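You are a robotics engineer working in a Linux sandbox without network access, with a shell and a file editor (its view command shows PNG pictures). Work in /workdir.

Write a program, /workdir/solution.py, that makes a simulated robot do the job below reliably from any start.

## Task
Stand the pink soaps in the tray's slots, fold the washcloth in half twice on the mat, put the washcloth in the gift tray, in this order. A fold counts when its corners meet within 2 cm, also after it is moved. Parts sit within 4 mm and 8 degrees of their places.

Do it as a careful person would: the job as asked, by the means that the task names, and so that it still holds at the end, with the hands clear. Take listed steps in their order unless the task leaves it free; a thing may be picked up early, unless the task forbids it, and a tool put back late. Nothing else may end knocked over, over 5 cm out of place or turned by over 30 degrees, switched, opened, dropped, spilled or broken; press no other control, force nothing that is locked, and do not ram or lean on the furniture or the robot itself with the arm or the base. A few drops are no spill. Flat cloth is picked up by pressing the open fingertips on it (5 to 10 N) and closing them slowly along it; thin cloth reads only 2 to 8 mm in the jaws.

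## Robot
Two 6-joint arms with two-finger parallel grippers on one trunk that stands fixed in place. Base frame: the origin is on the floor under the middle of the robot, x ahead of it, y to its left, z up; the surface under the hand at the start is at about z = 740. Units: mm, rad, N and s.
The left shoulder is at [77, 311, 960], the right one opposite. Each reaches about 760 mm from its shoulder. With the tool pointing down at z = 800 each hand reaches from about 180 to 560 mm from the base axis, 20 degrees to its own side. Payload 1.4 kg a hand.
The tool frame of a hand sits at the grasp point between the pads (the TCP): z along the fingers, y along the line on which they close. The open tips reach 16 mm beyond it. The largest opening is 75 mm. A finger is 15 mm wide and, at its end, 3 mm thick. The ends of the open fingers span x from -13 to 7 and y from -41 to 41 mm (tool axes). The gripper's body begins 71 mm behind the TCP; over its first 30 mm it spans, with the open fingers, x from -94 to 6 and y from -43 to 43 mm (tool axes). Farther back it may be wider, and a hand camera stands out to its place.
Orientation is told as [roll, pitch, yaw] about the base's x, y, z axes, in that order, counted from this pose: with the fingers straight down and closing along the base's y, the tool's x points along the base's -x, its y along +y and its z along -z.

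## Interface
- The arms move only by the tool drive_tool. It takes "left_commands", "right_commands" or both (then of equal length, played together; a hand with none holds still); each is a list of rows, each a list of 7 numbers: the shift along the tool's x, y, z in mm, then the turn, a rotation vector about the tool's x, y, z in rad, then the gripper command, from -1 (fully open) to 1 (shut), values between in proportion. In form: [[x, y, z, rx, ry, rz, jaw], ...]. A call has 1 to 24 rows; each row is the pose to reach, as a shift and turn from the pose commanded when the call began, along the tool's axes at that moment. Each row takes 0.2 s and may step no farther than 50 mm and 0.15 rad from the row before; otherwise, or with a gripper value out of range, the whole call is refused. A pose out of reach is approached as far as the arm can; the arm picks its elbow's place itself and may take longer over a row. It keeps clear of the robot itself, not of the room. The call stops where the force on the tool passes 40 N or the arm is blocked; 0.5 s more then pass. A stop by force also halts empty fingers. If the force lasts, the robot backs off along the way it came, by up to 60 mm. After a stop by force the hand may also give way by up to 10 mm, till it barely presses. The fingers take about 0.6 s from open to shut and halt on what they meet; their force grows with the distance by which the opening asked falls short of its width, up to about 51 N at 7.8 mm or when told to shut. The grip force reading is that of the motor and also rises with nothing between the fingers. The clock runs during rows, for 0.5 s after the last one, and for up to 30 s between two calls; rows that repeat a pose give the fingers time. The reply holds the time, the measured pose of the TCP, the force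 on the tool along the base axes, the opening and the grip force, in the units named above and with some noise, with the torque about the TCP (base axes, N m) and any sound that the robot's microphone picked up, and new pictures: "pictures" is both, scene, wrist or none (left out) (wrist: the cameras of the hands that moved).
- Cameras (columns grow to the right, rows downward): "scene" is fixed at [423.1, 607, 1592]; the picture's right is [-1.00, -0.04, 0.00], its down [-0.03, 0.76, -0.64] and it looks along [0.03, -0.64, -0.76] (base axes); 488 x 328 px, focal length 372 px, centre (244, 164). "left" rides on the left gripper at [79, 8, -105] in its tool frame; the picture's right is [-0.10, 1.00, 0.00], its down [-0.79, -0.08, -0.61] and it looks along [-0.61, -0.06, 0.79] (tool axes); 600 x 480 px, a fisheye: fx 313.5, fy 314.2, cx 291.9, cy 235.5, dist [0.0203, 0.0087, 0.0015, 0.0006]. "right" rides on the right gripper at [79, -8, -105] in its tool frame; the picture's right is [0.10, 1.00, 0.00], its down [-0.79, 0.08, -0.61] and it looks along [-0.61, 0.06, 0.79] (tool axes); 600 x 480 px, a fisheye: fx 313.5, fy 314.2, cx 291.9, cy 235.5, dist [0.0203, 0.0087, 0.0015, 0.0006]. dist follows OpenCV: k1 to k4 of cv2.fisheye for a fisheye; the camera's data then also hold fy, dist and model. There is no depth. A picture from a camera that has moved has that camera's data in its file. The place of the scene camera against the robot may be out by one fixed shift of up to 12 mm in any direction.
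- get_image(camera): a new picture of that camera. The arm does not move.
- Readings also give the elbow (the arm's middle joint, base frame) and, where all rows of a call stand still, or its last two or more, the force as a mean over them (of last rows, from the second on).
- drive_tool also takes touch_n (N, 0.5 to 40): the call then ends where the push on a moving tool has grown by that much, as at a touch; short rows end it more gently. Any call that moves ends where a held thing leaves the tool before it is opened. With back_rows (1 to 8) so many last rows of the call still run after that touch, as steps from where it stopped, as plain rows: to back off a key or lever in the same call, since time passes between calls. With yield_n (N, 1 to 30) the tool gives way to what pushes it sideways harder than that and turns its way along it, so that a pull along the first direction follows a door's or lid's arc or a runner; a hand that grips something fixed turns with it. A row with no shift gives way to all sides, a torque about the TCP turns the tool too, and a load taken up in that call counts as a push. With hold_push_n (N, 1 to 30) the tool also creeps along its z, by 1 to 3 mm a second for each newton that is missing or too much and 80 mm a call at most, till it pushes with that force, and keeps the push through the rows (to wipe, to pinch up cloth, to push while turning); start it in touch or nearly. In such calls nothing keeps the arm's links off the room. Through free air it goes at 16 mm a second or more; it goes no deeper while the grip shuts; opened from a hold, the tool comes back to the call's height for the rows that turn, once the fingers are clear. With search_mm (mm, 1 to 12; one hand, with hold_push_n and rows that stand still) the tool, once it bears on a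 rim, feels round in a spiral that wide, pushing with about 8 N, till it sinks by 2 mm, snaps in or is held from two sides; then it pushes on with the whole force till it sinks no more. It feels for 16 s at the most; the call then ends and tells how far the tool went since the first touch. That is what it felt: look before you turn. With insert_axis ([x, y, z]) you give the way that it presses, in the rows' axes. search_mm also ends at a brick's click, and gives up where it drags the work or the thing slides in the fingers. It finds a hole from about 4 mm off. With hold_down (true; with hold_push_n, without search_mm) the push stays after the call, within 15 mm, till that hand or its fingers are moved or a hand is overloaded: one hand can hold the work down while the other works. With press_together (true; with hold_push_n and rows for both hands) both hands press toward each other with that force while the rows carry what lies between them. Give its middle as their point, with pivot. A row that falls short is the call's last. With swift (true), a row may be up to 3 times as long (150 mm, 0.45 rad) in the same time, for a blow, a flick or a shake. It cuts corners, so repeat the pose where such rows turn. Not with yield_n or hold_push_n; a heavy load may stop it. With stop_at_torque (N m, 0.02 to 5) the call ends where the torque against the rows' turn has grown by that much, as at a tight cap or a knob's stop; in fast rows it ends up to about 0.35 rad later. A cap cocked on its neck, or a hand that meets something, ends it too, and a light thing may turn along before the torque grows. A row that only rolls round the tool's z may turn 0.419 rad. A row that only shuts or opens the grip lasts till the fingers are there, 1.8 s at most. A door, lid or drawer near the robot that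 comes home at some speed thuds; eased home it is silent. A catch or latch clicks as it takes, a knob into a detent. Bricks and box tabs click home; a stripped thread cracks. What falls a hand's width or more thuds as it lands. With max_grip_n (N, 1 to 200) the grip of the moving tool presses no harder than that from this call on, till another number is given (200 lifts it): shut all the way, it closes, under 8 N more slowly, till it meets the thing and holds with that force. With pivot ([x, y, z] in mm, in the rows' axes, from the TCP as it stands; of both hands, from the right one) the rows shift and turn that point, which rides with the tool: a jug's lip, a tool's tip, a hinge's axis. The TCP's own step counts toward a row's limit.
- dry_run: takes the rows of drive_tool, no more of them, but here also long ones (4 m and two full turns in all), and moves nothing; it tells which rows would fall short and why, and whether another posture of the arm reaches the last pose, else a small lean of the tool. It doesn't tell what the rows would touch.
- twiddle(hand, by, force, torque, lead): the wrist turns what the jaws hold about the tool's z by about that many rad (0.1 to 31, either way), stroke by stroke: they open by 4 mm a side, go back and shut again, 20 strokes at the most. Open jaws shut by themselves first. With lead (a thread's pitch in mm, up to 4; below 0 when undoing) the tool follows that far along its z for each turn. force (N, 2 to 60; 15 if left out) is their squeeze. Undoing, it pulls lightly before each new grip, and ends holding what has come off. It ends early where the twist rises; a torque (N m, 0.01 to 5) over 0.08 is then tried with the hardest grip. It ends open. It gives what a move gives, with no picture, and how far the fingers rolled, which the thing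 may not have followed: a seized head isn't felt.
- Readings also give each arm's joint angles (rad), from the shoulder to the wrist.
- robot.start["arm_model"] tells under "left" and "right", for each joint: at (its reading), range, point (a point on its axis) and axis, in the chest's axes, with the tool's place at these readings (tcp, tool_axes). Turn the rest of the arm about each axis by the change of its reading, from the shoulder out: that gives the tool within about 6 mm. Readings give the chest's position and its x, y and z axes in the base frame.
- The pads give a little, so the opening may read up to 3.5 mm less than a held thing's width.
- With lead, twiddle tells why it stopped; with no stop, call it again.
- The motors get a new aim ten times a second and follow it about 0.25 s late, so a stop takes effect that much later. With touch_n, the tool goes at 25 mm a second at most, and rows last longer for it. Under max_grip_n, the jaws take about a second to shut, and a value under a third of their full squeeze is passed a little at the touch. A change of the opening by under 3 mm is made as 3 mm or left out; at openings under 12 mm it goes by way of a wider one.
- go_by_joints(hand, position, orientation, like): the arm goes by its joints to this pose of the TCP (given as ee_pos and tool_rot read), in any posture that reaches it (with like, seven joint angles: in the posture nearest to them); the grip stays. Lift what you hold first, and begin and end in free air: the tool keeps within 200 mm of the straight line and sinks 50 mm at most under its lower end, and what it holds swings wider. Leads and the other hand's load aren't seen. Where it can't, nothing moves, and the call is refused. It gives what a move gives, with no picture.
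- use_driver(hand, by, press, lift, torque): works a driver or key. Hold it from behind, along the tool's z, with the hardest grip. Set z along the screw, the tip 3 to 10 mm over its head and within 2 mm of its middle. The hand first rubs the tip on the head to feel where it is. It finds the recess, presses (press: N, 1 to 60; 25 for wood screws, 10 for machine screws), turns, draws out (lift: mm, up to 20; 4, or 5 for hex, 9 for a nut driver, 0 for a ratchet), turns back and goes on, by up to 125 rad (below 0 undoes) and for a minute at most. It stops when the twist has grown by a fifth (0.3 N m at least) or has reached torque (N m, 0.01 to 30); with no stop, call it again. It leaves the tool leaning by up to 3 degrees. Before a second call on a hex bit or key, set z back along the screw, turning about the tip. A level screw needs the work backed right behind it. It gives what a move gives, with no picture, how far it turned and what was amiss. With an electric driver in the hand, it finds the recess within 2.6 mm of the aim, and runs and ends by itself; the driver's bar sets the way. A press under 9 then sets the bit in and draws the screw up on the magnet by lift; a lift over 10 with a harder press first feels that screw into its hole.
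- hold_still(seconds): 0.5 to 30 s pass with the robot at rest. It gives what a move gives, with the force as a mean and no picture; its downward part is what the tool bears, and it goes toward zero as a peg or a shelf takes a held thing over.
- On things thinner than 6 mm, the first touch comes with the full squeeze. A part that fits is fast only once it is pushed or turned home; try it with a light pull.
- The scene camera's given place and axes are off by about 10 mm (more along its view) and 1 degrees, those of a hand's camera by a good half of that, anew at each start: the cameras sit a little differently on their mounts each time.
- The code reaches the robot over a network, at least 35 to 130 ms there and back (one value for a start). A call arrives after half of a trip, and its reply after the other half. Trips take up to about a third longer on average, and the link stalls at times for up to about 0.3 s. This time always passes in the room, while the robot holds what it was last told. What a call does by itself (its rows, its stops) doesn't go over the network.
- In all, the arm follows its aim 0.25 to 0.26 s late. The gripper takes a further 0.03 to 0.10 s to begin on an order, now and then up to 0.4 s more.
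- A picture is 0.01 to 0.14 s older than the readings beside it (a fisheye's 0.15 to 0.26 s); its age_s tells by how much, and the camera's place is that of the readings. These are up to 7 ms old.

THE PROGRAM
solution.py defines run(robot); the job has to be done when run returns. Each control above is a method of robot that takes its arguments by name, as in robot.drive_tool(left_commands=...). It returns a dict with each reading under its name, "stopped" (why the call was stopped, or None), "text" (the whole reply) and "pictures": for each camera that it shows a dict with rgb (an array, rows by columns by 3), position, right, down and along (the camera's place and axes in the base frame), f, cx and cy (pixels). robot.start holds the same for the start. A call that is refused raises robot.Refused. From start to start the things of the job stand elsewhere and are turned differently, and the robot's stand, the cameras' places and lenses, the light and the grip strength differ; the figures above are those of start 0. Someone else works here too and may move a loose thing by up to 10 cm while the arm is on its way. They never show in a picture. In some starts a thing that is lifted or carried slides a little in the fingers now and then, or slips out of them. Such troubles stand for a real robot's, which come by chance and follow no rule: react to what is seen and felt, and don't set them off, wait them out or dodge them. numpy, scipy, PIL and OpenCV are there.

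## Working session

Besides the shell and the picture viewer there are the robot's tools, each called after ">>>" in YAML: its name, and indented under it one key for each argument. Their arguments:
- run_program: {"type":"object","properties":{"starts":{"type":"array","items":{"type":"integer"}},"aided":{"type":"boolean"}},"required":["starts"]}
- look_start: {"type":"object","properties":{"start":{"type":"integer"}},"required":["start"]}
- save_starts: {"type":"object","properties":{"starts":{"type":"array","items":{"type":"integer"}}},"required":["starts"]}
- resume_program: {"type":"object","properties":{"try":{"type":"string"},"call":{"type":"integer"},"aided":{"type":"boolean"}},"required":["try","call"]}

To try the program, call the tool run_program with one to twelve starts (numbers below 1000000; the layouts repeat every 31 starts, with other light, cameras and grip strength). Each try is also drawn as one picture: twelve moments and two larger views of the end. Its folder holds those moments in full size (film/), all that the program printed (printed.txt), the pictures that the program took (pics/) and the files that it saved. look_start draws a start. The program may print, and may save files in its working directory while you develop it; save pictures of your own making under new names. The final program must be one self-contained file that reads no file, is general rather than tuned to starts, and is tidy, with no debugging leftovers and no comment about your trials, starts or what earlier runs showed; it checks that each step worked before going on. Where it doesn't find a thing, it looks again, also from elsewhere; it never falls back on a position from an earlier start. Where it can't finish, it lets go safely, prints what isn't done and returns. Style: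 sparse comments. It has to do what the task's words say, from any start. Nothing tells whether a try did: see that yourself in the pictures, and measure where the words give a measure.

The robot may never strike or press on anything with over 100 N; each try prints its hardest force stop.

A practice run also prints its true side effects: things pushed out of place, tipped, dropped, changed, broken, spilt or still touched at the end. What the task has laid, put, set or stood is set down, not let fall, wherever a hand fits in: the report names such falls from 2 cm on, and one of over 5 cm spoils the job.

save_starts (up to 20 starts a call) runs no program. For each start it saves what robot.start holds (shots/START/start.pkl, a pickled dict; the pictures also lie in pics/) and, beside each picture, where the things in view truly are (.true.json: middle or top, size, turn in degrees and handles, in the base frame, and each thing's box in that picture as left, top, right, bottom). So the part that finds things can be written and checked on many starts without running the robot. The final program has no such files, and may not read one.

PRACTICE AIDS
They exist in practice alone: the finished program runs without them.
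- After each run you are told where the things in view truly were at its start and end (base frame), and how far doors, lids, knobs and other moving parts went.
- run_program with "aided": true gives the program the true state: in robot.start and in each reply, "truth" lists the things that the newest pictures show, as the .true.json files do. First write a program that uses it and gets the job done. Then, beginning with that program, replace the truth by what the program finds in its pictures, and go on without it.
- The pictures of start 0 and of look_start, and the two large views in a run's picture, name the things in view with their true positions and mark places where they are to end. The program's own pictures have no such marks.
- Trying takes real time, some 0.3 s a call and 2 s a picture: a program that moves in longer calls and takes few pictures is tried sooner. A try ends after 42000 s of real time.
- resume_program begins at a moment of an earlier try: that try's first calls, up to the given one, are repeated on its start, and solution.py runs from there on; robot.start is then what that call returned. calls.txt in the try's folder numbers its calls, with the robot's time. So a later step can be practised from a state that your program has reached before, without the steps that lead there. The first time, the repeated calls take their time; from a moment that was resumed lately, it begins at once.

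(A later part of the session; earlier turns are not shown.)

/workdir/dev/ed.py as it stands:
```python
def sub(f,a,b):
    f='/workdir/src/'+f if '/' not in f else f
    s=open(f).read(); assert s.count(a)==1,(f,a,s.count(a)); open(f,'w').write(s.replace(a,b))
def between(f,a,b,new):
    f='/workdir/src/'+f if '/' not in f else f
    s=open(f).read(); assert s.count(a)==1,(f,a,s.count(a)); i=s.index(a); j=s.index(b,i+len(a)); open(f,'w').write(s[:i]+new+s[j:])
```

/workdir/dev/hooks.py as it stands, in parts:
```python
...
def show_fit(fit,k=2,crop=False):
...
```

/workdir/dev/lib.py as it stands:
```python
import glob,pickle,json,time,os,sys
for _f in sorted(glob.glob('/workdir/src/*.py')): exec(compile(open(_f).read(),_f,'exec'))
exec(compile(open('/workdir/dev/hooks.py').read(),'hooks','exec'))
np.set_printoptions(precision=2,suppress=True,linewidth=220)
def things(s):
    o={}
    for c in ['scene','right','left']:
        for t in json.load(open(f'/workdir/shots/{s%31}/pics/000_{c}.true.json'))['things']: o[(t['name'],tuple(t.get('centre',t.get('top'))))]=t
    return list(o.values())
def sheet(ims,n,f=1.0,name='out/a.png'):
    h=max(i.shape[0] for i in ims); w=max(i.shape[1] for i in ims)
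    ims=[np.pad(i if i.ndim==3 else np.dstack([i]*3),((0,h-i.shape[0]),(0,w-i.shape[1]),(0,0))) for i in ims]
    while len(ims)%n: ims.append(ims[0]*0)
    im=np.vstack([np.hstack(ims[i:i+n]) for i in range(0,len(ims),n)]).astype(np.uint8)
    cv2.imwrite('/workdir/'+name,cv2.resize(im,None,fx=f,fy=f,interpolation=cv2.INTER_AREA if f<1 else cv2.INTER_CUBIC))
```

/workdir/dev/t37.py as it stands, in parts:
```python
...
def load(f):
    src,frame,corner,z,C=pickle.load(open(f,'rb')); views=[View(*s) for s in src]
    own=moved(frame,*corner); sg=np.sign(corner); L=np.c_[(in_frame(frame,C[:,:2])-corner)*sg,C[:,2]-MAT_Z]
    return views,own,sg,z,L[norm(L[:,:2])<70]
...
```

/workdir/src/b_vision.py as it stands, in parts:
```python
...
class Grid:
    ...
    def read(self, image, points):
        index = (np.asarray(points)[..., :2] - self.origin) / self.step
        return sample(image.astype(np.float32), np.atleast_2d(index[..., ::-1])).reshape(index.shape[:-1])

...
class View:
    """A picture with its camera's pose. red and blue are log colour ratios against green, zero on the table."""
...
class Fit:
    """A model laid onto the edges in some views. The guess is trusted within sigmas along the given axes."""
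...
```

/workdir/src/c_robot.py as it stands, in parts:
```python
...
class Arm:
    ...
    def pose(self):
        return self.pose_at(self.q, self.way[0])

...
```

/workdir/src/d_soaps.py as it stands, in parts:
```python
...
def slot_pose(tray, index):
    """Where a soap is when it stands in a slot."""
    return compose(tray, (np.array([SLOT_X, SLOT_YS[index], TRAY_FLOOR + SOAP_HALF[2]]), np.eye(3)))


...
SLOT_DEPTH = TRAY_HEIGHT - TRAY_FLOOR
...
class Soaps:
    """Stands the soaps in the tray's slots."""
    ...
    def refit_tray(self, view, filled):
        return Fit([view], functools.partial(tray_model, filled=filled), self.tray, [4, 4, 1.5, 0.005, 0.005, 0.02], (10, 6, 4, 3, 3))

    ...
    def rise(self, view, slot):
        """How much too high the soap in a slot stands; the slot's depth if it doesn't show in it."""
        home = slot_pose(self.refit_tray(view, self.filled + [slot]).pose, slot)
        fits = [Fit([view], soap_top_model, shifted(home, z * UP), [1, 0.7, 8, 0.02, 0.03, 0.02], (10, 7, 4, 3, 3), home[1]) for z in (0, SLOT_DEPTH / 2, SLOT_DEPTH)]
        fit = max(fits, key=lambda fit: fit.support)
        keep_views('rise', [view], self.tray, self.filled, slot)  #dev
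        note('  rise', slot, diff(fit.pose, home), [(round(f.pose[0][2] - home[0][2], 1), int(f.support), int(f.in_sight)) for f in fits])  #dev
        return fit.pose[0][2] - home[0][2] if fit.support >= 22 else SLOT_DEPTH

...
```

>>> resume_program:
  try: "057_start7"
  call: 212
  aided: true

```text
start 7: the program ran to its end; ended at 506 s after 88 calls; force stops 0; side effects: none; picture: runs/060_start7/film.png
truly, at the start (base frame, mm): gift tray middle [449.0, -356.0, 756.0], turned 75.0 degrees; guest soap middle [344.0, 201.0, 767.0], turned 61.0 degrees; guest soap middle [479.0, 119.0, 767.0], turned 144.0 degrees; guest soap middle [377.0, 120.0, 767.0], turned -49.0 degrees; guest soap middle [700.0, 112.0, 767.0], turned -26.0 degrees; washcloth middle [374.0, -91.0, 757.0], its own corners [[392.0, -96.0, 744.0], [461.0, -188.0, 745.0], [288.0, -112.0, 677.0], [361.0, 46.0, 746.0]], 39% lying open; mat top [488.0, -90.0, 742.0], turned -90.0 degrees; gift tray top [441.0, -389.0, 746.0], turned 75.0 degrees; brown mailer right front ear middle [370.0, 383.0, 741.0], turned to -0.0 degrees (shut 90.0, open 0.0); brown mailer front wall middle [369.0, 490.0, 741.0], turned to 0.0 degrees (shut 90.0, open 0.0); brown mailer right outer wall middle [447.0, 374.0, 741.0], turned to -0.0 degrees (shut 90.0, open 0.0); brown mailer middle [447.0, 490.0, 741.0], turned -90.0 degrees; brown mailer right wall top middle [447.0, 343.0, 741.0], turned to -0.0 degrees (shut 90.0, open 0.0); brown mailer left front ear middle [370.0, 597.0, 741.0], turned to -0.0 degrees (shut 90.0, open 0.0); brown mailer right inner wall middle [447.0, 313.0, 741.0], turned to -0.0 degrees (shut 90.0, open 0.0); brown mailer left outer wall middle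 [447.0, 606.0, 741.0], turned to -0.0 degrees (shut 90.0, open 0.0)
truly, at the end (base frame, mm): gift tray middle [449.0, -356.0, 756.0], turned 75.0 degrees; guest soap middle [540.0, -277.0, 799.0], turned 74.0 degrees; guest soap middle [448.0, -260.0, 774.0], turned 75.0 degrees; guest soap middle [497.0, -271.0, 774.0], turned -105.0 degrees; guest soap middle [400.0, -246.0, 774.0], turned 75.0 degrees; washcloth middle [374.0, -91.0, 757.0], its own corners [[392.0, -96.0, 744.0], [461.0, -188.0, 745.0], [288.0, -112.0, 677.0], [361.0, 46.0, 746.0]], 39% lying open; mat top [488.0, -90.0, 742.0], turned -90.0 degrees; gift tray top [440.0, -389.0, 746.0], turned 75.0 degrees; brown mailer right outer wall middle [447.0, 374.0, 741.0], turned to -0.0 degrees (shut 90.0, open 0.0); brown mailer right wall top middle [447.0, 343.0, 741.0], turned to -0.0 degrees (shut 90.0, open 0.0); brown mailer right inner wall middle [447.0, 313.0, 741.0], turned to -0.0 degrees (shut 90.0, open 0.0); banded soap bar middle [448.0, 220.0, 755.0], turned -4.0 degrees; brown mailer right back ear middle [525.0, 382.0, 741.0], turned to 0.0 degrees (shut 90.0, open 0.0); brown mailer back wall middle [526.0, 490.0, 741.0], turned to -0.0 degrees (shut 90.0, open 0.0); brown mailer right lid wing middle [604.0, 393.0, 741.0], turned to 0.0 degrees (shut 90.0, open 0.0)
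truly, parts that move: brown mailer right front ear turns from 90 (shut) to 0 (open) degrees: -0 at the start, -0 to -0 on the way, -0 at the end; brown mailer front wall turns from 90 (shut) to 0 (open) degrees: 0 at the start, 0 to 0 on the way, 0 at the end; brown mailer right outer wall turns from 90 (shut) to 0 (open) degrees: -0 at the start, -0 to -0 on the way, -0 at the end; brown mailer right wall top turns from 90 (shut) to 0 (open) degrees: -0 at the start, -0 to -0 on the way, -0 at the end; brown mailer left front ear turns from 90 (shut) to 0 (open) degrees: -0 at the start, -0 to -0 on the way, -0 at the end; brown mailer right inner wall turns from 90 (shut) to 0 (open) degrees: -0 at the start, -0 to -0 on the way, -0 at the end; brown mailer left outer wall turns from 90 (shut) to 0 (open) degrees: -0 at the start, -0 to -0 on the way, -0 at the end; brown mailer right back ear turns from 90 (shut) to 0 (open) degrees: 0 at the start, 0 to 0 on the way, 0 at the end
```

>>> resume_program:
  try: "057_start3"
  call: 198
  aided: true

```text
start 3: the program ran to its end; ended at 491 s after 90 calls; force stops 0; side effects: none; picture: runs/061_start3/film.png
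truly, at the start (base frame, mm): gift tray middle [546.0, -293.0, 756.0], turned 122.0 degrees; guest soap middle [399.0, 190.0, 767.0], turned -114.0 degrees; guest soap middle [522.0, 168.0, 767.0], turned 6.0 degrees; guest soap middle [677.0, 191.0, 767.0], turned -10.0 degrees; guest soap middle [602.0, 160.0, 767.0], turned 48.0 degrees; washcloth middle [441.0, -27.0, 760.0], its own corners [[454.0, -25.0, 745.0], [529.0, -109.0, 745.0], [321.0, -20.0, 745.0], [446.0, 112.0, 746.0]], 40% lying open; mat top [488.0, -40.0, 742.0], turned -90.0 degrees; gift tray top [564.0, -321.0, 746.0], turned 122.0 degrees; brown mailer right front ear middle [369.0, 433.0, 741.0], turned to -0.0 degrees (shut 90.0, open 0.0); brown mailer front wall middle [368.0, 540.0, 741.0], turned to 0.0 degrees (shut 90.0, open 0.0); brown mailer right outer wall middle [447.0, 424.0, 741.0], turned to -0.0 degrees (shut 90.0, open 0.0); brown mailer right wall top middle [447.0, 393.0, 741.0], turned to -0.0 degrees (shut 90.0, open 0.0); brown mailer middle [447.0, 540.0, 741.0], turned -90.0 degrees; brown mailer right inner wall middle [447.0, 363.0, 741.0], turned to -0.0 degrees (shut 90.0, open 0.0); brown mailer left front ear middle [369.0, 647.0, 741.0], turned to -0.0 degrees (shut 90.0, open 0.0); banded soap bar middle [448.0, 270.0, 755.0], turned -4.0 degrees
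truly, at the end (base frame, mm): gift tray middle [547.0, -294.0, 756.0], turned 122.0 degrees; guest soap middle [559.0, -174.0, 774.0], turned 122.0 degrees; guest soap middle [517.0, -201.0, 774.0], turned 122.0 degrees; guest soap middle [474.0, -225.0, 783.0], turned -58.0 degrees; guest soap middle [433.0, -255.0, 774.0], turned -58.0 degrees; washcloth middle [441.0, -27.0, 760.0], its own corners [[454.0, -25.0, 745.0], [529.0, -109.0, 745.0], [321.0, -20.0, 745.0], [446.0, 112.0, 746.0]], 40% lying open; mat top [488.0, -40.0, 742.0], turned -90.0 degrees; gift tray top [565.0, -322.0, 746.0], turned 122.0 degrees; brown mailer front wall middle [368.0, 540.0, 741.0], turned to 0.0 degrees (shut 90.0, open 0.0); brown mailer right wall top middle [447.0, 393.0, 741.0], turned to -0.0 degrees (shut 90.0, open 0.0); brown mailer right inner wall middle [447.0, 363.0, 741.0], turned to -0.0 degrees (shut 90.0, open 0.0); brown mailer right outer wall middle [447.0, 424.0, 741.0], turned to -0.0 degrees (shut 90.0, open 0.0); banded soap bar middle [448.0, 270.0, 755.0], turned -4.0 degrees; brown mailer middle [447.0, 540.0, 741.0], turned -90.0 degrees; brown mailer right back ear middle [525.0, 433.0, 741.0], turned to 0.0 degrees (shut 90.0, open 0.0); brown mailer back wall middle [526.0, 540.0, 741.0], turned to -0.0 degrees (shut 90.0, open 0.0)
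truly, parts that move: brown mailer right front ear turns from 90 (shut) to 0 (open) degrees: -0 at the start, -0 to -0 on the way, -0 at the end; brown mailer front wall turns from 90 (shut) to 0 (open) degrees: 0 at the start, 0 to 0 on the way, 0 at the end; brown mailer right outer wall turns from 90 (shut) to 0 (open) degrees: -0 at the start, -0 to -0 on the way, -0 at the end; brown mailer right wall top turns from 90 (shut) to 0 (open) degrees: -0 at the start, -0 to -0 on the way, -0 at the end; brown mailer right inner wall turns from 90 (shut) to 0 (open) degrees: -0 at the start, -0 to -0 on the way, -0 at the end; brown mailer left front ear turns from 90 (shut) to 0 (open) degrees: -0 at the start, -0 to -0 on the way, -0 at the end; brown mailer right back ear turns from 90 (shut) to 0 (open) degrees: 0 at the start, 0 to 0 on the way, 0 at the end; brown mailer right lid wing turns from 90 (shut) to 0 (open) degrees: 0 at the start, 0 to 0 on the way, 0 at the end
```

```bash
cd /workdir; for r in 060_start7 061_start3; do grep "view\|rise" runs/$r/log.txt | sed 's/np.float64//g; s/^\[[0-9]* [0-9]*s\]//' | paste - - | cut -c1-190; done
```

```text
 view [-55.26 175.22 175.37]	   rise 0 [ 0.18  0.14 18.85  0.02 -0.24 -0.07] [((-2.7), 15, 102), ((18.9), 27, 102), ((19.0), 26, 102)]
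 view [-46.46 133.06 136.23]	   rise 1 [ 1.68  0.54 -0.92 -0.41  1.44  0.22] [((-0.9), 52, 102), ((12.6), 12, 102), ((26.4), 20, 102)]
 view [-62.17 150.53 163.7 ]	   rise 2 [ 0.03  0.46 -0.96 -0.39  0.73  0.06] [((-1.0), 54, 102), ((17.8), 27, 102), ((18.4), 10, 102)]
 view [-52.23 146.41 161.58]	   rise 3 [ 1.22  0.53 -1.68 -0.32  0.52  0.34] [((-1.7), 61, 102), ((5.0), 24, 102), ((17.7), 20, 102)]
 view [-41.62 167.14 150.74]	   rise 0 [ 0.15  0.14 19.6   0.01  0.22  0.06] [((1.4), 15, 102), ((19.6), 27, 102), ((19.7), 27, 102)]
 view [-27.13 148.27 137.64]	   rise 1 [ 1.42  0.24 -1.41 -0.13  0.76 -0.18] [((-1.4), 45, 102), ((11.7), 14, 102), ((19.9), 10, 127)]
 view [-62.24 142.91 146.91]	   rise 2 [ 0.7   0.42 -1.51 -0.33  0.75  0.07] [((-1.5), 53, 102), ((15.4), 20, 102), ((16.0), 9, 102)]
 view [-83.84 169.96 179.85]	   rise 3 [ 2.42  0.66 -1.36 -0.2   0.91  0.29] [((-1.3), 62, 102), ((4.5), 21, 102), ((18.0), 12, 102)]
 view [-46.3  177.47 185.61]	   rise 0 [ 0.16  0.14 18.21  0.02  0.18  0.06] [((-4.5), 15, 102), ((18.2), 25, 102), ((18.4), 25, 102)]
 view [-49.09 171.04 182.82]	   rise 1 [ 0.85  0.22 -0.49 -0.26  1.73  0.36] [((-0.5), 45, 102), ((-0.3), 45, 102), ((22.7), 14, 102)]
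 view [-45.37 138.99 132.54]	   rise 2 [ 0.73  0.65 -1.86 -0.41  0.37 -0.31] [((-1.8), 50, 102), ((12.3), 18, 102), ((19.5), 17, 102)]
 view [-59.53 124.02 132.62]	   rise 3 [ 0.87  0.8  -1.36 -0.43  0.63  0.51] [((-1.3), 62, 102), ((15.9), 8, 102), ((28.5), 4, 81)]
 view [ 39.62 133.97 152.34]	   rise 0 [ 0.07  0.1   0.42 -0.16 -0.38 -0.07] [((0.4), 75, 102), ((0.5), 74, 102), ((25.0), 0, 102)]
 view [ 60.4  165.27 180.26]	   rise 1 [ 0.67  0.01  0.6  -0.19  0.12 -0.34] [((0.6), 54, 102), ((13.1), 12, 102), ((19.7), 9, 102)]
 view [ 72.04 172.12 180.45]	   rise 2 [ 1.65 -0.36 -7.23  0.01  1.47  0.17] [((-7.2), 36, 102), ((12.5), 4, 102), ((19.7), 6, 102)]
 view [ 61.67 148.5  159.17]	   rise 3 [-0.76  0.41  0.91 -0.33 -0.27 -0.2 ] [((0.9), 64, 102), ((9.8), 17, 102), ((19.7), 9, 102)]
 view [ 51.81 158.58 150.91]	   rise 0 [ 0.49  0.44  0.64 -0.27 -1.09  0.12] [((0.6), 67, 102), ((12.5), 10, 102), ((25.0), 0, 102)]
 view [ 49.1  154.07 152.21]	   rise 1 [ 0.44  0.13  0.71 -0.33 -0.25 -0.45] [((0.7), 51, 102), ((7.2), 23, 102), ((28.8), 29, 102)]
 view [ 64.68 152.2  171.93]	   rise 2 [ 1.07 -0.2  -6.5   0.28  1.31  0.58] [((-6.5), 33, 102), ((15.6), 7, 102), ((23.0), 5, 102)]
 view [ 79.98 154.91 178.35]	   rise 3 [-0.56  0.53  0.93 -0.28 -0.21 -0.35] [((0.9), 62, 102), ((1.0), 62, 102), ((21.8), 7, 102)]
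 view [ 43.39 152.66 149.69]	   rise 0 [ 0.28  0.3   0.83 -0.14 -1.1   0.13] [((0.8), 73, 102), ((12.5), 8, 102), ((25.0), 0, 80)]
 view [ 57.22 140.64 157.97]	   rise 1 [ 0.13  0.36  0.45 -0.46 -0.16 -0.22] [((0.4), 56, 102), ((19.1), 9, 102), ((19.2), 9, 102)]
 view [ 64.8  133.53 155.47]	   rise 2 [ 1.53 -0.36 -9.35  0.15  2.02  0.22] [((-9.4), 34, 102), ((12.2), 5, 102), ((19.7), 6, 102)]
 view [ 50.3  145.43 146.81]	   rise 3 [-0.78  0.52  0.92 -0.35  0.   -0.12] [((0.9), 65, 102), ((1.0), 65, 102), ((22.3), 4, 88)]
```

```bash
cd /workdir; grep -n "def soap_top_model" -A22 src/b_vision.py; grep -n "^class Fit" -A75 src/b_vision.py; cat > dev/t64.py <<'EOF'
exec(open('/workdir/dev/lib.py').read())
import glob
ims=[]
for f in [sorted(glob.glob('/workdir/runs/%s/k*_rise.pkl'%r))[k] for r,k in (('061_start3',2),('061_start3',1),('060_start7',0))]:
    src,tray,filled,slot=pickle.load(open(f,'rb')); v=View(*src[0]); s=Soaps(None); s.tray=tray; s.filled=filled
    home=slot_pose(s.refit_tray(v,filled+[slot]).pose,slot)
    fit=Fit([v],soap_top_model,home,[1,0.7,8,0.02,0.03,0.02],(10,7,4,3,3),home[1])
    ims.append(show_fit(fit,3,75)[0])
cv2.imwrite('/workdir/out/a.png',np.hstack(ims))
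EOF
python3 dev/t64.py
```

```text
194:def soap_top_model(eye):
195-    """The edges of a soap that show when it stands in a slot."""
196-    return [(points[high], along[high], out[high], test) for points, along, out, test in soap_model(eye) if (high := points[:, 2] > 3).any()]
197-
198-
199-def is_mat_edge(inside, outside):
200-    ratio = np.log((outside.grey + 1e-3) / (inside.grey + 1e-3))
201-    return ((ratio > 0.2) & (ratio < 1.2) & (inside.grey > 0.12) & (np.abs(inside.red + 0.06) < 0.07) & (inside.red < outside.red - 0.015)
202-            & (np.abs(inside.blue - 0.02) < 0.11) & (np.abs(outside.red) < 0.07) & (np.abs(outside.blue) < 0.12))
203-
204-
205-def is_wood(side):
206-    return (side.red > 0.12) & (side.blue < -0.9 * side.red) & (side.blue > -2.6 * side.red)
207-
208-
209-def is_tray_edge(inside, outside):
210-    return is_wood(inside) & (outside.red < 0.09) & (outside.blue > -0.17) & (outside.grey > 0.25)
211-
212-
213-def is_slot_edge(inside, outside):
214-    return is_wood(outside) & (inside.red > 0.08) & (inside.blue < -0.6 * inside.red) & (outside.grey > 1.12 * inside.grey)
215-
216-
262:class Fit:
263-    """A model laid onto the edges in some views. The guess is trusted within sigmas along the given axes."""
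264-
265-    def __init__(self, views, model, guess, sigmas, reaches, axes=np.eye(3)):
266-        self.pose = guess
267-        turn = np.kron(np.eye(2), axes)
268-        prior = turn @ np.diag(np.asarray(sigmas, float) ** -2) @ turn.T
269-        layers = []
270-        for view in views:
271-            soap = soap_mask(view, norm(view.pose[0] - guess[0])) if model is soap_model else 0 * view.grey
272-            layers.append((view.rgb, np.dstack([view.grey / view.level, view.red, view.blue, soap]).astype(np.float32), view.open))
273-        for reach in reaches:
274-            rows, offsets = self.measure(views, layers, model, reach)
275-            drift = np.r_[self.pose[0] - guess[0], rotvec(self.pose[1] @ guess[1].T)]
276-            step = np.zeros(6)
277-            for scale in (reach, reach / 2, reach / 4, reach / 6, reach / 8):
278-                weights = 1 / (1 + ((offsets - rows @ step) / max(scale, 0.5)) ** 2) / max(reach / 3, 1) ** 2
279-                self.information = rows.T @ (rows * weights[:, None])
280-                step = np.linalg.solve(self.information + prior, rows.T @ (weights * offsets) - prior @ drift)
281-            self.pose = self.pose[0] + step[:3], rot(step[3:]) @ self.pose[1]
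282-        self.support = int((np.abs(offsets - rows @ step) < 1.0).sum())
283-        self.spread = np.sqrt(np.diag(np.linalg.inv(self.information + prior)))
284-
285-    def measure(self, views, layers, model, reach):
286-        rows, offsets, self.in_sight = [], [], 0
287-        self.marks = []  #dev
288-        for view, layer in zip(views, layers):
289-            for points, along, out, test in model(to_local(self.pose, view.pose[0])):
290-                points, along, out = to_world(self.pose, points), along @ self.pose[1].T, out @ self.pose[1].T
291-                normal, offset, found, in_sight = trace_edges(view, layer, points, along, out, test, reach)
292-                pixels = view.project(points)
293-                slope = np.stack([((view.project(points + 0.1 * e) - pixels) * normal).sum(1) for e in np.eye(3)], 1) / 0.1
294-                rows.append(np.hstack([slope, np.cross(points - self.pose[0], slope)])[found])
295-                offsets.append(offset[found])
296-                self.in_sight += int(in_sight.sum())
297-                self.marks.append((view, pixels, pixels + offset[:, None] * normal, found))  #dev
298-        return np.vstack(rows), np.concatenate(offsets)
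299-
300-
301-# ---------------------------------------------------------------- finding things
302-
303-WORK_AREA = ((470, -130), np.array([400, 640]))
304-
305-
306-def match_shape(grid, images, template, radius, turns):
307-    """The best score at each cell, and the turn that gives it. template(x, y) gives one weight map per image."""
308-    span = np.arange(-int(radius / grid.step), int(radius / grid.step) + 1) * grid.step
309-    X, Y = np.meshgrid(span, span, indexing="ij")
310-    best, best_turn = np.full(grid.shape, -np.inf), np.zeros(grid.shape)
311-    for turn in turns:
312-        c, s = np.cos(turn), np.sin(turn)
313-        weights = template(c * X + s * Y, c * Y - s * X)
314-        score = sum(cv2.filter2D(image.astype(np.float32), -1, weight.astype(np.float32), borderType=cv2.BORDER_CONSTANT)
315-                    for image, weight in zip(images, weights))
316-        best_turn[score > best] = turn
317-        best = np.maximum(best, score)
318-    return best, best_turn
319-
320-
321-def share(region):
322-    return region / max(region.sum(), 1)
323-
324-
325-def box_distance(x, y, half):
326-    return np.maximum(np.abs(x) - half[0], np.abs(y) - half[1])
327-
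328-
329-def peaks(grid, score, turn, z, count, apart):
330-    score = score.copy()
331-    for _ in range(count):
332-        index = np.unravel_index(score.argmax(), score.shape)
333-        yield score[index], (at_height(grid.place(index), z), rot_z(turn[index]))
334-        score[norm(grid.xy - grid.place(index)) < apart] = -np.inf
335-
336-
337-def find_mat(view):
```

View /workdir/out/a.png

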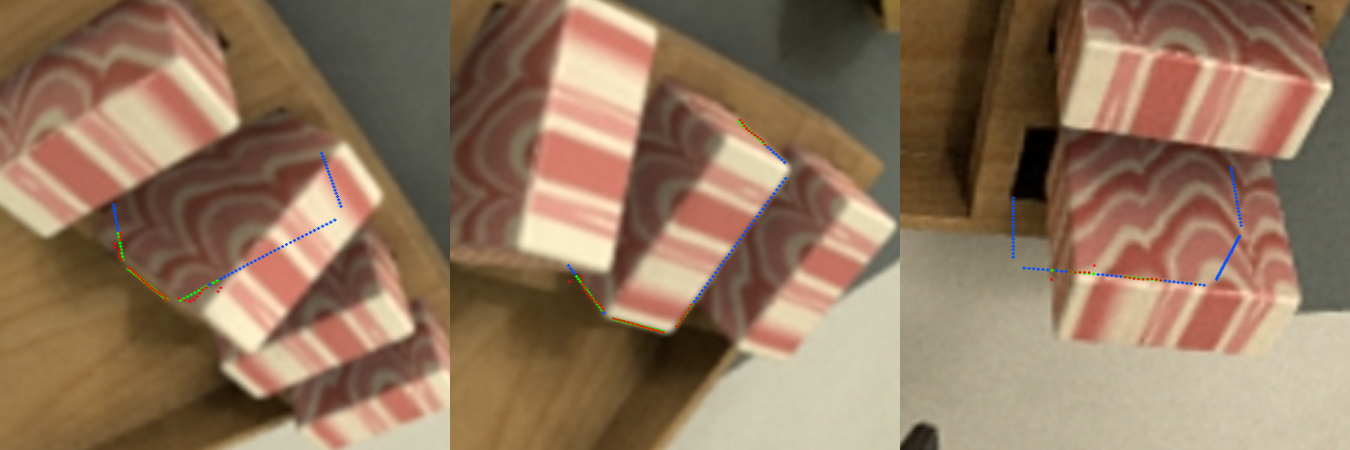

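```bash
cd /workdir; python3 - <<'EOF'
exec(open('dev/ed.py').read())
f='src/d_soaps.py'
sub(f,'return fit.pose[0][2] - home[0][2] if fit.support >= 22 else SLOT_DEPTH','return abs(fit.pose[0][2] - home[0][2]) if fit.support >= 22 else SLOT_DEPTH')
sub(f,'''"""How much too high the soap in a slot stands; the slot's depth if it doesn't show in it."""''','''"""How far from its proper height the soap in a slot stands; the slot's depth if it doesn't show in it."""''')
EOF
python3 dev/build.py dev
```

```text
(no output)
```

>>> run_program:
  starts: [15,20,24,26,28,30]
  aided: true

```text
start 15: the program ran to its end; ended at 1786 s after 861 calls; force stops 0; side effects: washcloth on the floor; picture: runs/062_start15/film.png
truly, at the start (base frame, mm): gift tray middle [622.0, -127.0, 756.0], turned 52.0 degrees; guest soap middle [288.0, 223.0, 767.0], turned 139.0 degrees; guest soap middle [364.0, 247.0, 767.0], turned -144.0 degrees; guest soap middle [572.0, 256.0, 767.0], turned -2.0 degrees; guest soap middle [450.0, 233.0, 767.0], turned 148.0 degrees; washcloth middle [341.0, 23.0, 760.0], its own corners [[354.0, 25.0, 745.0], [429.0, -59.0, 745.0], [221.0, 30.0, 745.0], [346.0, 162.0, 746.0]], 40% lying open; mat top [388.0, 10.0, 742.0], turned -90.0 degrees; gift tray top [601.0, -154.0, 747.0], turned 52.0 degrees; banded soap bar middle [348.0, 320.0, 755.0], turned -4.0 degrees; brown mailer right inner wall middle [347.0, 413.0, 741.0], turned to -0.0 degrees (shut 90.0, open 0.0); brown mailer right wall top middle [347.0, 443.0, 741.0], turned to -0.0 degrees (shut 90.0, open 0.0); brown mailer right outer wall middle [347.0, 474.0, 741.0], turned to -0.0 degrees (shut 90.0, open 0.0); brown mailer right back ear middle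 [425.0, 483.0, 741.0], turned to 0.0 degrees (shut 90.0, open 0.0); brown mailer right front ear middle [270.0, 483.0, 741.0], turned to -0.0 degrees (shut 90.0, open 0.0); brown mailer right lid wing middle [504.0, 493.0, 741.0], turned to 0.0 degrees (shut 90.0, open 0.0)
truly, at the end (base frame, mm): gift tray middle [592.0, -130.0, 757.0], turned 31.0 degrees; guest soap middle [658.0, -60.0, 773.0], turned 31.0 degrees; guest soap middle [711.0, -145.0, 772.0], turned -148.0 degrees; guest soap middle [633.0, -17.0, 773.0], turned -148.0 degrees; guest soap middle [685.0, -102.0, 773.0], turned 31.0 degrees; washcloth middle [114.0, 356.0, 12.0], its own corners [[98.0, 236.0, 3.0], [234.0, 463.0, 7.0], [167.0, 444.0, 3.0], [90.0, 243.0, 6.0]], 46% lying open; mat top [388.0, 10.0, 742.0], turned -90.0 degrees; gift tray top [563.0, -148.0, 747.0], turned 31.0 degrees; brown mailer right front ear middle [270.0, 483.0, 741.0], turned to -0.0 degrees (shut 90.0, open 0.0); brown mailer front wall middle [269.0, 590.0, 741.0], turned to 0.0 degrees (shut 90.0, open 0.0); brown mailer right outer wall middle [347.0, 474.0, 741.0], turned to -0.0 degrees (shut 90.0, open 0.0); brown mailer right wall top middle [347.0, 443.0, 741.0], turned to -0.0 degrees (shut 90.0, open 0.0); brown mailer right inner wall middle [347.0, 413.0, 741.0], turned to -0.0 degrees (shut 90.0, open 0.0); brown mailer left front ear middle [270.0, 697.0, 741.0], turned to -0.0 degrees (shut 90.0, open 0.0); brown mailer middle [347.0, 590.0, 741.0], turned -90.0 degrees; banded soap bar middle [348.0, 320.0, 755.0], turned -4.0 degrees
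truly, parts that move: brown mailer right inner wall turns from 90 (shut) to 0 (open) degrees: -0 at the start, -0 to -0 on the way, -0 at the end; brown mailer right wall top turns from 90 (shut) to 0 (open) degrees: -0 at the start, -0 to -0 on the way, -0 at the end; brown mailer right outer wall turns from 90 (shut) to 0 (open) degrees: -0 at the start, -0 to -0 on the way, -0 at the end; brown mailer right back ear turns from 90 (shut) to 0 (open) degrees: 0 at the start, 0 to 0 on the way, 0 at the end; brown mailer right front ear turns from 90 (shut) to 0 (open) degrees: -0 at the start, -0 to -0 on the way, -0 at the end; brown mailer right lid wing turns from 90 (shut) to 0 (open) degrees: 0 at the start, 0 to 0 on the way, 0 at the end; brown mailer front wall turns from 90 (shut) to 0 (open) degrees: 0 at the start, 0 to 0 on the way, 0 at the end; brown mailer left front ear turns from 90 (shut) to 0 (open) degrees: -0 at the start, -0 to -0 on the way, -0 at the end
Not done: folding the washcloth, laying it in the tray (the washcloth could not be folded neatly).

start 20: the program ran to its end; ended at 802 s after 467 calls; force stops 0; side effects: none; picture: runs/062_start20/film.png
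truly, at the start (base frame, mm): gift tray middle [516.0, -243.0, 756.0], turned -120.0 degrees; guest soap middle [408.0, 233.0, 767.0], turned -107.0 degrees; guest soap middle [639.0, 231.0, 767.0], turned 157.0 degrees; guest soap middle [473.0, 234.0, 767.0], turned -81.0 degrees; guest soap middle [552.0, 321.0, 767.0], turned 103.0 degrees; washcloth middle [441.0, 23.0, 760.0], its own corners [[454.0, 25.0, 745.0], [529.0, -59.0, 745.0], [321.0, 30.0, 745.0], [446.0, 162.0, 746.0]], 40% lying open; mat top [488.0, 10.0, 742.0], turned -90.0 degrees; gift tray top [533.0, -213.0, 747.0], turned -120.0 degrees; brown mailer right front ear middle [370.0, 483.0, 741.0], turned to -0.0 degrees (shut 90.0, open 0.0); brown mailer front wall middle [369.0, 590.0, 741.0], turned to 0.0 degrees (shut 90.0, open 0.0); brown mailer right outer wall middle [447.0, 474.0, 741.0], turned to -0.0 degrees (shut 90.0, open 0.0); brown mailer right wall top middle [447.0, 443.0, 741.0], turned to -0.0 degrees (shut 90.0, open 0.0); brown mailer right inner wall middle [447.0, 413.0, 741.0], turned to -0.0 degrees (shut 90.0, open 0.0); brown mailer middle [447.0, 590.0, 741.0], turned -90.0 degrees; brown mailer left front ear middle [370.0, 697.0, 741.0], turned to -0.0 degrees (shut 90.0, open 0.0); banded soap bar middle [448.0, 320.0, 755.0], turned -4.0 degrees
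truly, at the end (base frame, mm): gift tray middle [516.0, -243.0, 757.0], turned -120.0 degrees; guest soap middle [491.0, -336.0, 772.0], turned -119.0 degrees; guest soap middle [403.0, -288.0, 772.0], turned -119.0 degrees; guest soap middle [534.0, -361.0, 772.0], turned -119.0 degrees; guest soap middle [446.0, -313.0, 772.0], turned 60.0 degrees; washcloth middle [538.0, -206.0, 761.0], its own corners [[460.0, -237.0, 760.0], [452.0, -237.0, 754.0], [459.0, -233.0, 749.0], [452.0, -234.0, 775.0]], 26% lying open; mat top [488.0, 10.0, 742.0], turned -90.0 degrees; gift tray top [532.0, -213.0, 747.0], turned -120.0 degrees; brown mailer right front ear middle [370.0, 483.0, 741.0], turned to -0.0 degrees (shut 90.0, open 0.0); banded soap bar middle [448.0, 320.0, 755.0], turned -4.0 degrees; brown mailer right inner wall middle [447.0, 413.0, 741.0], turned to -0.0 degrees (shut 90.0, open 0.0); brown mailer right wall top middle [447.0, 443.0, 741.0], turned to -0.0 degrees (shut 90.0, open 0.0); brown mailer right outer wall middle [447.0, 474.0, 741.0], turned to -0.0 degrees (shut 90.0, open 0.0); brown mailer front wall middle [369.0, 590.0, 741.0], turned to 0.0 degrees (shut 90.0, open 0.0); brown mailer middle [447.0, 590.0, 741.0], turned -90.0 degrees; brown mailer right back ear middle [525.0, 482.0, 741.0], turned to 0.0 degrees (shut 90.0, open 0.0)
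truly, parts that move: brown mailer right front ear turns from 90 (shut) to 0 (open) degrees: -0 at the start, -0 to -0 on the way, -0 at the end; brown mailer front wall turns from 90 (shut) to 0 (open) degrees: 0 at the start, 0 to 0 on the way, 0 at the end; brown mailer right outer wall turns from 90 (shut) to 0 (open) degrees: -0 at the start, -0 to -0 on the way, -0 at the end; brown mailer right wall top turns from 90 (shut) to 0 (open) degrees: -0 at the start, -0 to -0 on the way, -0 at the end; brown mailer right inner wall turns from 90 (shut) to 0 (open) degrees: -0 at the start, -0 to -0 on the way, -0 at the end; brown mailer left front ear turns from 90 (shut) to 0 (open) degrees: -0 at the start, -0 to -0 on the way, -0 at the end; brown mailer right back ear turns from 90 (shut) to 0 (open) degrees: 0 at the start, 0 to 0 on the way, 0 at the end; brown mailer right lid wing turns from 90 (shut) to 0 (open) degrees: 0 at the start, 0 to 0 on the way, 0 at the end
Done.

start 24: the program ran to its end; ended at 781 s after 435 calls; force stops 0; side effects: none; picture: runs/062_start24/film.png
truly, at the start (base frame, mm): gift tray middle [516.0, -244.0, 757.0], turned -2.0 degrees; guest soap middle [405.0, 186.0, 767.0], turned -37.0 degrees; guest soap middle [516.0, 227.0, 767.0], turned 161.0 degrees; guest soap middle [630.0, 157.0, 767.0], turned -31.0 degrees; guest soap middle [292.0, 227.0, 767.0], turned 66.0 degrees; washcloth middle [391.0, -11.0, 762.0], its own corners [[402.0, -12.0, 745.0], [478.0, -95.0, 745.0], [268.0, -1.0, 745.0], [395.0, 126.0, 747.0]], 37% lying open; mat top [438.0, -40.0, 742.0], turned -90.0 degrees; gift tray top [482.0, -242.0, 747.0], turned -2.0 degrees; banded soap bar middle [398.0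, 270.0, 755.0], turned -4.0 degrees; brown mailer right inner wall middle [397.0, 363.0, 741.0], turned to -0.0 degrees (shut 90.0, open 0.0); brown mailer right wall top middle [397.0, 393.0, 741.0], turned to -0.0 degrees (shut 90.0, open 0.0); brown mailer right front ear middle [320.0, 433.0, 741.0], turned to -0.0 degrees (shut 90.0, open 0.0); brown mailer right outer wall middle [397.0, 424.0, 741.0], turned to -0.0 degrees (shut 90.0, open 0.0); brown mailer right back ear middle [475.0, 433.0, 741.0], turned to 0.0 degrees (shut 90.0, open 0.0)
truly, at the end (base frame, mm): gift tray middle [516.0, -244.0, 757.0], turned -2.0 degrees; guest soap middle [610.0, -222.0, 774.0], turned -2.0 degrees; guest soap middle [608.0, -272.0, 773.0], turned 177.0 degrees; guest soap middle [606.0, -322.0, 772.0], turned 178.0 degrees; guest soap middle [612.0, -173.0, 775.0], turned -2.0 degrees; washcloth middle [472.0, -229.0, 761.0], its own corners [[420.0, -290.0, 753.0], [425.0, -286.0, 749.0], [411.0, -290.0, 769.0], [420.0, -302.0, 758.0]], 26% lying open; mat top [438.0, -40.0, 742.0], turned -90.0 degrees; gift tray top [482.0, -243.0, 747.0], turned -2.0 degrees; brown mailer right front ear middle [320.0, 433.0, 741.0], turned to -0.0 degrees (shut 90.0, open 0.0); brown mailer right wall top middle [397.0, 393.0, 741.0], turned to -0.0 degrees (shut 90.0, open 0.0); brown mailer right inner wall middle [397.0, 363.0, 741.0], turned to -0.0 degrees (shut 90.0, open 0.0); brown mailer right outer wall middle [397.0, 424.0, 741.0], turned to -0.0 degrees (shut 90.0, open 0.0); brown mailer front wall middle [319.0, 540.0, 741.0], turned to 0.0 degrees (shut 90.0, open 0.0); banded soap bar middle [398.0, 270.0, 755.0], turned -4.0 degrees; brown mailer middle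 [397.0, 540.0, 741.0], turned -90.0 degrees; brown mailer right back ear middle [475.0, 433.0, 741.0], turned to 0.0 degrees (shut 90.0, open 0.0)
truly, parts that move: brown mailer right inner wall turns from 90 (shut) to 0 (open) degrees: -0 at the start, -0 to -0 on the way, -0 at the end; brown mailer right wall top turns from 90 (shut) to 0 (open) degrees: -0 at the start, -0 to -0 on the way, -0 at the end; brown mailer right front ear turns from 90 (shut) to 0 (open) degrees: -0 at the start, -0 to -0 on the way, -0 at the end; brown mailer right outer wall turns from 90 (shut) to 0 (open) degrees: -0 at the start, -0 to -0 on the way, -0 at the end; brown mailer right back ear turns from 90 (shut) to 0 (open) degrees: 0 at the start, 0 to 0 on the way, 0 at the end; brown mailer front wall turns from 90 (shut) to 0 (open) degrees: 0 at the start, 0 to 0 on the way, 0 at the end; brown mailer right lid wing turns from 90 (shut) to 0 (open) degrees: 0 at the start, 0 to 0 on the way, 0 at the end; brown mailer back wall turns from 90 (shut) to 0 (open) degrees: -0 at the start, -0 to -0 on the way, -0 at the end
Done.

start 26: the program ran to its end; ended at 965 s after 557 calls; force stops 0; side effects: none; picture: runs/062_start26/film.png
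truly, at the start (base frame, mm): gift tray middle [494.0, -243.0, 756.0], turned -122.0 degrees; guest soap middle [463.0, 246.0, 767.0], turned -98.0 degrees; guest soap middle [357.0, 230.0, 767.0], turned 68.0 degrees; guest soap middle [336.0, 327.0, 767.0], turned -16.0 degrees; guest soap middle [582.0, 283.0, 767.0], turned 157.0 degrees; washcloth middle [386.0, 25.0, 758.0], its own corners [[421.0, 41.0, 745.0], [474.0, -57.0, 745.0], [293.0, 22.0, 700.0], [391.0, 166.0, 746.0]], 44% lying open; mat top [488.0, 10.0, 742.0], turned -90.0 degrees; gift tray top [512.0, -214.0, 747.0], turned -122.0 degrees; brown mailer right front ear middle [370.0, 483.0, 741.0], turned to -0.0 degrees (shut 90.0, open 0.0); brown mailer front wall middle [369.0, 590.0, 741.0], turned to 0.0 degrees (shut 90.0, open 0.0); brown mailer right outer wall middle [447.0, 474.0, 741.0], turned to -0.0 degrees (shut 90.0, open 0.0); brown mailer right wall top middle [447.0, 443.0, 741.0], turned to -0.0 degrees (shut 90.0, open 0.0); brown mailer right inner wall middle [447.0, 413.0, 741.0], turned to -0.0 degrees (shut 90.0, open 0.0); brown mailer middle [447.0, 590.0, 741.0], turned -90.0 degrees; brown mailer left front ear middle [370.0, 697.0, 741.0], turned to -0.0 degrees (shut 90.0, open 0.0); banded soap bar middle [448.0, 320.0, 755.0], turned -4.0 degrees
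truly, at the end (base frame, mm): gift tray middle [492.0, -243.0, 757.0], turned -123.0 degrees; guest soap middle [463.0, -335.0, 772.0], turned -123.0 degrees; guest soap middle [421.0, -310.0, 772.0], turned 57.0 degrees; guest soap middle [504.0, -362.0, 772.0], turned -123.0 degrees; guest soap middle [378.0, -281.0, 772.0], turned 57.0 degrees; washcloth middle [522.0, -209.0, 763.0], its own corners [[494.0, -133.0, 757.0], [497.0, -131.0, 751.0], [497.0, -130.0, 792.0], [487.0, -130.0, 764.0]], 25% lying open; mat top [488.0, 10.0, 742.0], turned -90.0 degrees; brown mailer right front ear middle [370.0, 483.0, 741.0], turned to -0.0 degrees (shut 90.0, open 0.0); banded soap bar middle [448.0, 320.0, 755.0], turned -4.0 degrees; brown mailer right inner wall middle [447.0, 413.0, 741.0], turned to -0.0 degrees (shut 90.0, open 0.0); brown mailer right wall top middle [447.0, 443.0, 741.0], turned to -0.0 degrees (shut 90.0, open 0.0); brown mailer right outer wall middle [447.0, 474.0, 741.0], turned to -0.0 degrees (shut 90.0, open 0.0); brown mailer front wall middle [369.0, 590.0, 741.0], turned to 0.0 degrees (shut 90.0, open 0.0); brown mailer middle [447.0, 590.0, 741.0], turned -90.0 degrees; brown mailer right back ear middle [525.0, 482.0, 741.0], turned to 0.0 degrees (shut 90.0, open 0.0); brown mailer back wall middle [526.0, 590.0, 741.0], turned to -0.0 degrees (shut 90.0, open 0.0)
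truly, parts that move: brown mailer right front ear turns from 90 (shut) to 0 (open) degrees: -0 at the start, -0 to -0 on the way, -0 at the end; brown mailer front wall turns from 90 (shut) to 0 (open) degrees: 0 at the start, 0 to 0 on the way, 0 at the end; brown mailer right outer wall turns from 90 (shut) to 0 (open) degrees: -0 at the start, -0 to -0 on the way, -0 at the end; brown mailer right wall top turns from 90 (shut) to 0 (open) degrees: -0 at the start, -0 to -0 on the way, -0 at the end; brown mailer right inner wall turns from 90 (shut) to 0 (open) degrees: -0 at the start, -0 to -0 on the way, -0 at the end; brown mailer left front ear turns from 90 (shut) to 0 (open) degrees: -0 at the start, -0 to -0 on the way, -0 at the end; brown mailer right back ear turns from 90 (shut) to 0 (open) degrees: 0 at the start, 0 to 0 on the way, 0 at the end; brown mailer right lid wing turns from 90 (shut) to 0 (open) degrees: 0 at the start, 0 to 0 on the way, 0 at the end
Done.

start 28: the program ran to its end; ended at 945 s after 566 calls; force stops 0; side effects: none; picture: runs/062_start28/film.png
truly, at the start (base frame, mm): gift tray middle [431.0, -278.0, 756.0], turned 122.0 degrees; guest soap middle [293.0, 309.0, 767.0], turned -62.0 degrees; guest soap middle [605.0, 241.0, 767.0], turned 128.0 degrees; guest soap middle [534.0, 259.0, 767.0], turned -97.0 degrees; guest soap middle [455.0, 232.0, 767.0], turned -111.0 degrees; washcloth middle [349.0, 22.0, 760.0], its own corners [[369.0, 24.0, 745.0], [437.0, -59.0, 745.0], [223.0, -11.0, 727.0], [353.0, 163.0, 746.0]], 44% lying open; mat top [438.0, 10.0, 742.0], turned -90.0 degrees; gift tray top [449.0, -307.0, 746.0], turned 122.0 degrees; banded soap bar middle [398.0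, 320.0, 755.0], turned -4.0 degrees; brown mailer right inner wall middle [397.0, 413.0, 741.0], turned to -0.0 degrees (shut 90.0, open 0.0); brown mailer right wall top middle [397.0, 443.0, 741.0], turned to -0.0 degrees (shut 90.0, open 0.0); brown mailer right front ear middle [320.0, 483.0, 741.0], turned to -0.0 degrees (shut 90.0, open 0.0); brown mailer right outer wall middle [397.0, 474.0, 741.0], turned to -0.0 degrees (shut 90.0, open 0.0); brown mailer right back ear middle [475.0, 483.0, 741.0], turned to 0.0 degrees (shut 90.0, open 0.0)
truly, at the end (base frame, mm): gift tray middle [441.0, -273.0, 756.0], turned 122.0 degrees; guest soap middle [411.0, -180.0, 774.0], turned -58.0 degrees; guest soap middle [369.0, -208.0, 774.0], turned 122.0 degrees; guest soap middle [328.0, -234.0, 773.0], turned 122.0 degrees; guest soap middle [454.0, -154.0, 774.0], turned 122.0 degrees; washcloth middle [463.0, -306.0, 761.0], its own corners [[467.0, -215.0, 760.0], [466.0, -215.0, 754.0], [478.0, -220.0, 749.0], [474.0, -216.0, 768.0]], 26% lying open; mat top [438.0, 10.0, 742.0], turned -90.0 degrees; gift tray top [459.0, -302.0, 746.0], turned 122.0 degrees; brown mailer right front ear middle [320.0, 483.0, 741.0], turned to -0.0 degrees (shut 90.0, open 0.0); banded soap bar middle [398.0, 320.0, 755.0], turned -4.0 degrees; brown mailer right inner wall middle [397.0, 413.0, 741.0], turned to -0.0 degrees (shut 90.0, open 0.0); brown mailer right wall top middle [397.0, 443.0, 741.0], turned to -0.0 degrees (shut 90.0, open 0.0); brown mailer right outer wall middle [397.0, 474.0, 741.0], turned to -0.0 degrees (shut 90.0, open 0.0); brown mailer front wall middle [319.0, 590.0, 741.0], turned to 0.0 degrees (shut 90.0, open 0.0); brown mailer right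 back ear middle [475.0, 483.0, 741.0], turned to 0.0 degrees (shut 90.0, open 0.0); brown mailer middle [397.0, 590.0, 741.0], turned -90.0 degrees
truly, parts that move: brown mailer right inner wall turns from 90 (shut) to 0 (open) degrees: -0 at the start, -0 to -0 on the way, -0 at the end; brown mailer right wall top turns from 90 (shut) to 0 (open) degrees: -0 at the start, -0 to -0 on the way, -0 at the end; brown mailer right front ear turns from 90 (shut) to 0 (open) degrees: -0 at the start, -0 to -0 on the way, -0 at the end; brown mailer right outer wall turns from 90 (shut) to 0 (open) degrees: -0 at the start, -0 to -0 on the way, -0 at the end; brown mailer right back ear turns from 90 (shut) to 0 (open) degrees: 0 at the start, 0 to 0 on the way, 0 at the end; brown mailer front wall turns from 90 (shut) to 0 (open) degrees: 0 at the start, 0 to 0 on the way, 0 at the end; brown mailer right lid wing turns from 90 (shut) to 0 (open) degrees: 0 at the start, 0 to 0 on the way, 0 at the end; brown mailer back wall turns from 90 (shut) to 0 (open) degrees: -0 at the start, -0 to -0 on the way, -0 at the end
Done.

start 30: the program ran to its end; ended at 1849 s after 964 calls; force stops 0; side effects: none; picture: runs/062_start30/film.png
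truly, at the start (base frame, mm): gift tray middle [535.0, -350.0, 756.0], turned 2.0 degrees; guest soap middle [354.0, 202.0, 767.0], turned 80.0 degrees; guest soap middle [441.0, 141.0, 767.0], turned -63.0 degrees; guest soap middle [595.0, 196.0, 767.0], turned -123.0 degrees; guest soap middle [594.0, 104.0, 768.0], turned 66.0 degrees; washcloth middle [441.0, -77.0, 760.0], its own corners [[454.0, -75.0, 745.0], [529.0, -159.0, 745.0], [321.0, -70.0, 745.0], [446.0, 62.0, 746.0]], 40% lying open; mat top [488.0, -90.0, 742.0], turned -90.0 degrees; gift tray top [501.0, -351.0, 746.0], turned 2.0 degrees; brown mailer front wall middle [369.0, 490.0, 741.0], turned to 0.0 degrees (shut 90.0, open 0.0); brown mailer right front ear middle [370.0, 383.0, 741.0], turned to -0.0 degrees (shut 90.0, open 0.0); brown mailer middle [447.0, 490.0, 741.0], turned -90.0 degrees; brown mailer left front ear middle [370.0, 597.0, 741.0], turned to -0.0 degrees (shut 90.0, open 0.0); brown mailer right outer wall middle [447.0, 374.0, 741.0], turned to -0.0 degrees (shut 90.0, open 0.0); brown mailer right wall top middle [447.0, 343.0, 741.0], turned to -0.0 degrees (shut 90.0, open 0.0); brown mailer right inner wall middle [447.0, 313.0, 741.0], turned to -0.0 degrees (shut 90.0, open 0.0); brown mailer left outer wall middle [447.0, 606.0, 741.0], turned to -0.0 degrees (shut 90.0, open 0.0)
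truly, at the end (base frame, mm): gift tray middle [535.0, -350.0, 756.0], turned 2.0 degrees; guest soap middle [631.0, -421.0, 772.0], turned 2.0 degrees; guest soap middle [629.0, -371.0, 773.0], turned 2.0 degrees; guest soap middle [627.0, -321.0, 773.0], turned -178.0 degrees; guest soap middle [626.0, -271.0, 774.0], turned 2.0 degrees; washcloth middle [505.0, -362.0, 759.0], its own corners [[445.0, -307.0, 749.0], [447.0, -298.0, 774.0], [441.0, -298.0, 759.0], [447.0, -293.0, 754.0]], 25% lying open; mat top [488.0, -90.0, 742.0], turned -90.0 degrees; gift tray top [501.0, -351.0, 746.0], turned 2.0 degrees; brown mailer right front ear middle [370.0, 383.0, 741.0], turned to -0.0 degrees (shut 90.0, open 0.0); brown mailer front wall middle [369.0, 490.0, 741.0], turned to 0.0 degrees (shut 90.0, open 0.0); brown mailer right outer wall middle [447.0, 374.0, 741.0], turned to -0.0 degrees (shut 90.0, open 0.0); brown mailer right wall top middle [447.0, 343.0, 741.0], turned to -0.0 degrees (shut 90.0, open 0.0); brown mailer right inner wall middle [447.0, 313.0, 741.0], turned to -0.0 degrees (shut 90.0, open 0.0); brown mailer middle [447.0, 490.0, 741.0], turned -90.0 degrees; banded soap bar middle [448.0, 220.0, 755.0], turned -4.0 degrees; brown mailer right back ear middle [525.0, 382.0, 741.0], turned to 0.0 degrees (shut 90.0, open 0.0)
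truly, parts that move: brown mailer front wall turns from 90 (shut) to 0 (open) degrees: 0 at the start, 0 to 0 on the way, 0 at the end; brown mailer right front ear turns from 90 (shut) to 0 (open) degrees: -0 at the start, -0 to -0 on the way, -0 at the end; brown mailer left front ear turns from 90 (shut) to 0 (open) degrees: -0 at the start, -0 to -0 on the way, -0 at the end; brown mailer right outer wall turns from 90 (shut) to 0 (open) degrees: -0 at the start, -0 to -0 on the way, -0 at the end; brown mailer right wall top turns from 90 (shut) to 0 (open) degrees: -0 at the start, -0 to -0 on the way, -0 at the end; brown mailer right inner wall turns from 90 (shut) to 0 (open) degrees: -0 at the start, -0 to -0 on the way, -0 at the end; brown mailer left outer wall turns from 90 (shut) to 0 (open) degrees: -0 at the start, -0 to -0 on the way, -0 at the end; brown mailer right back ear turns from 90 (shut) to 0 (open) degrees: 0 at the start, 0 to 0 on the way, 0 at the end
Done.
```

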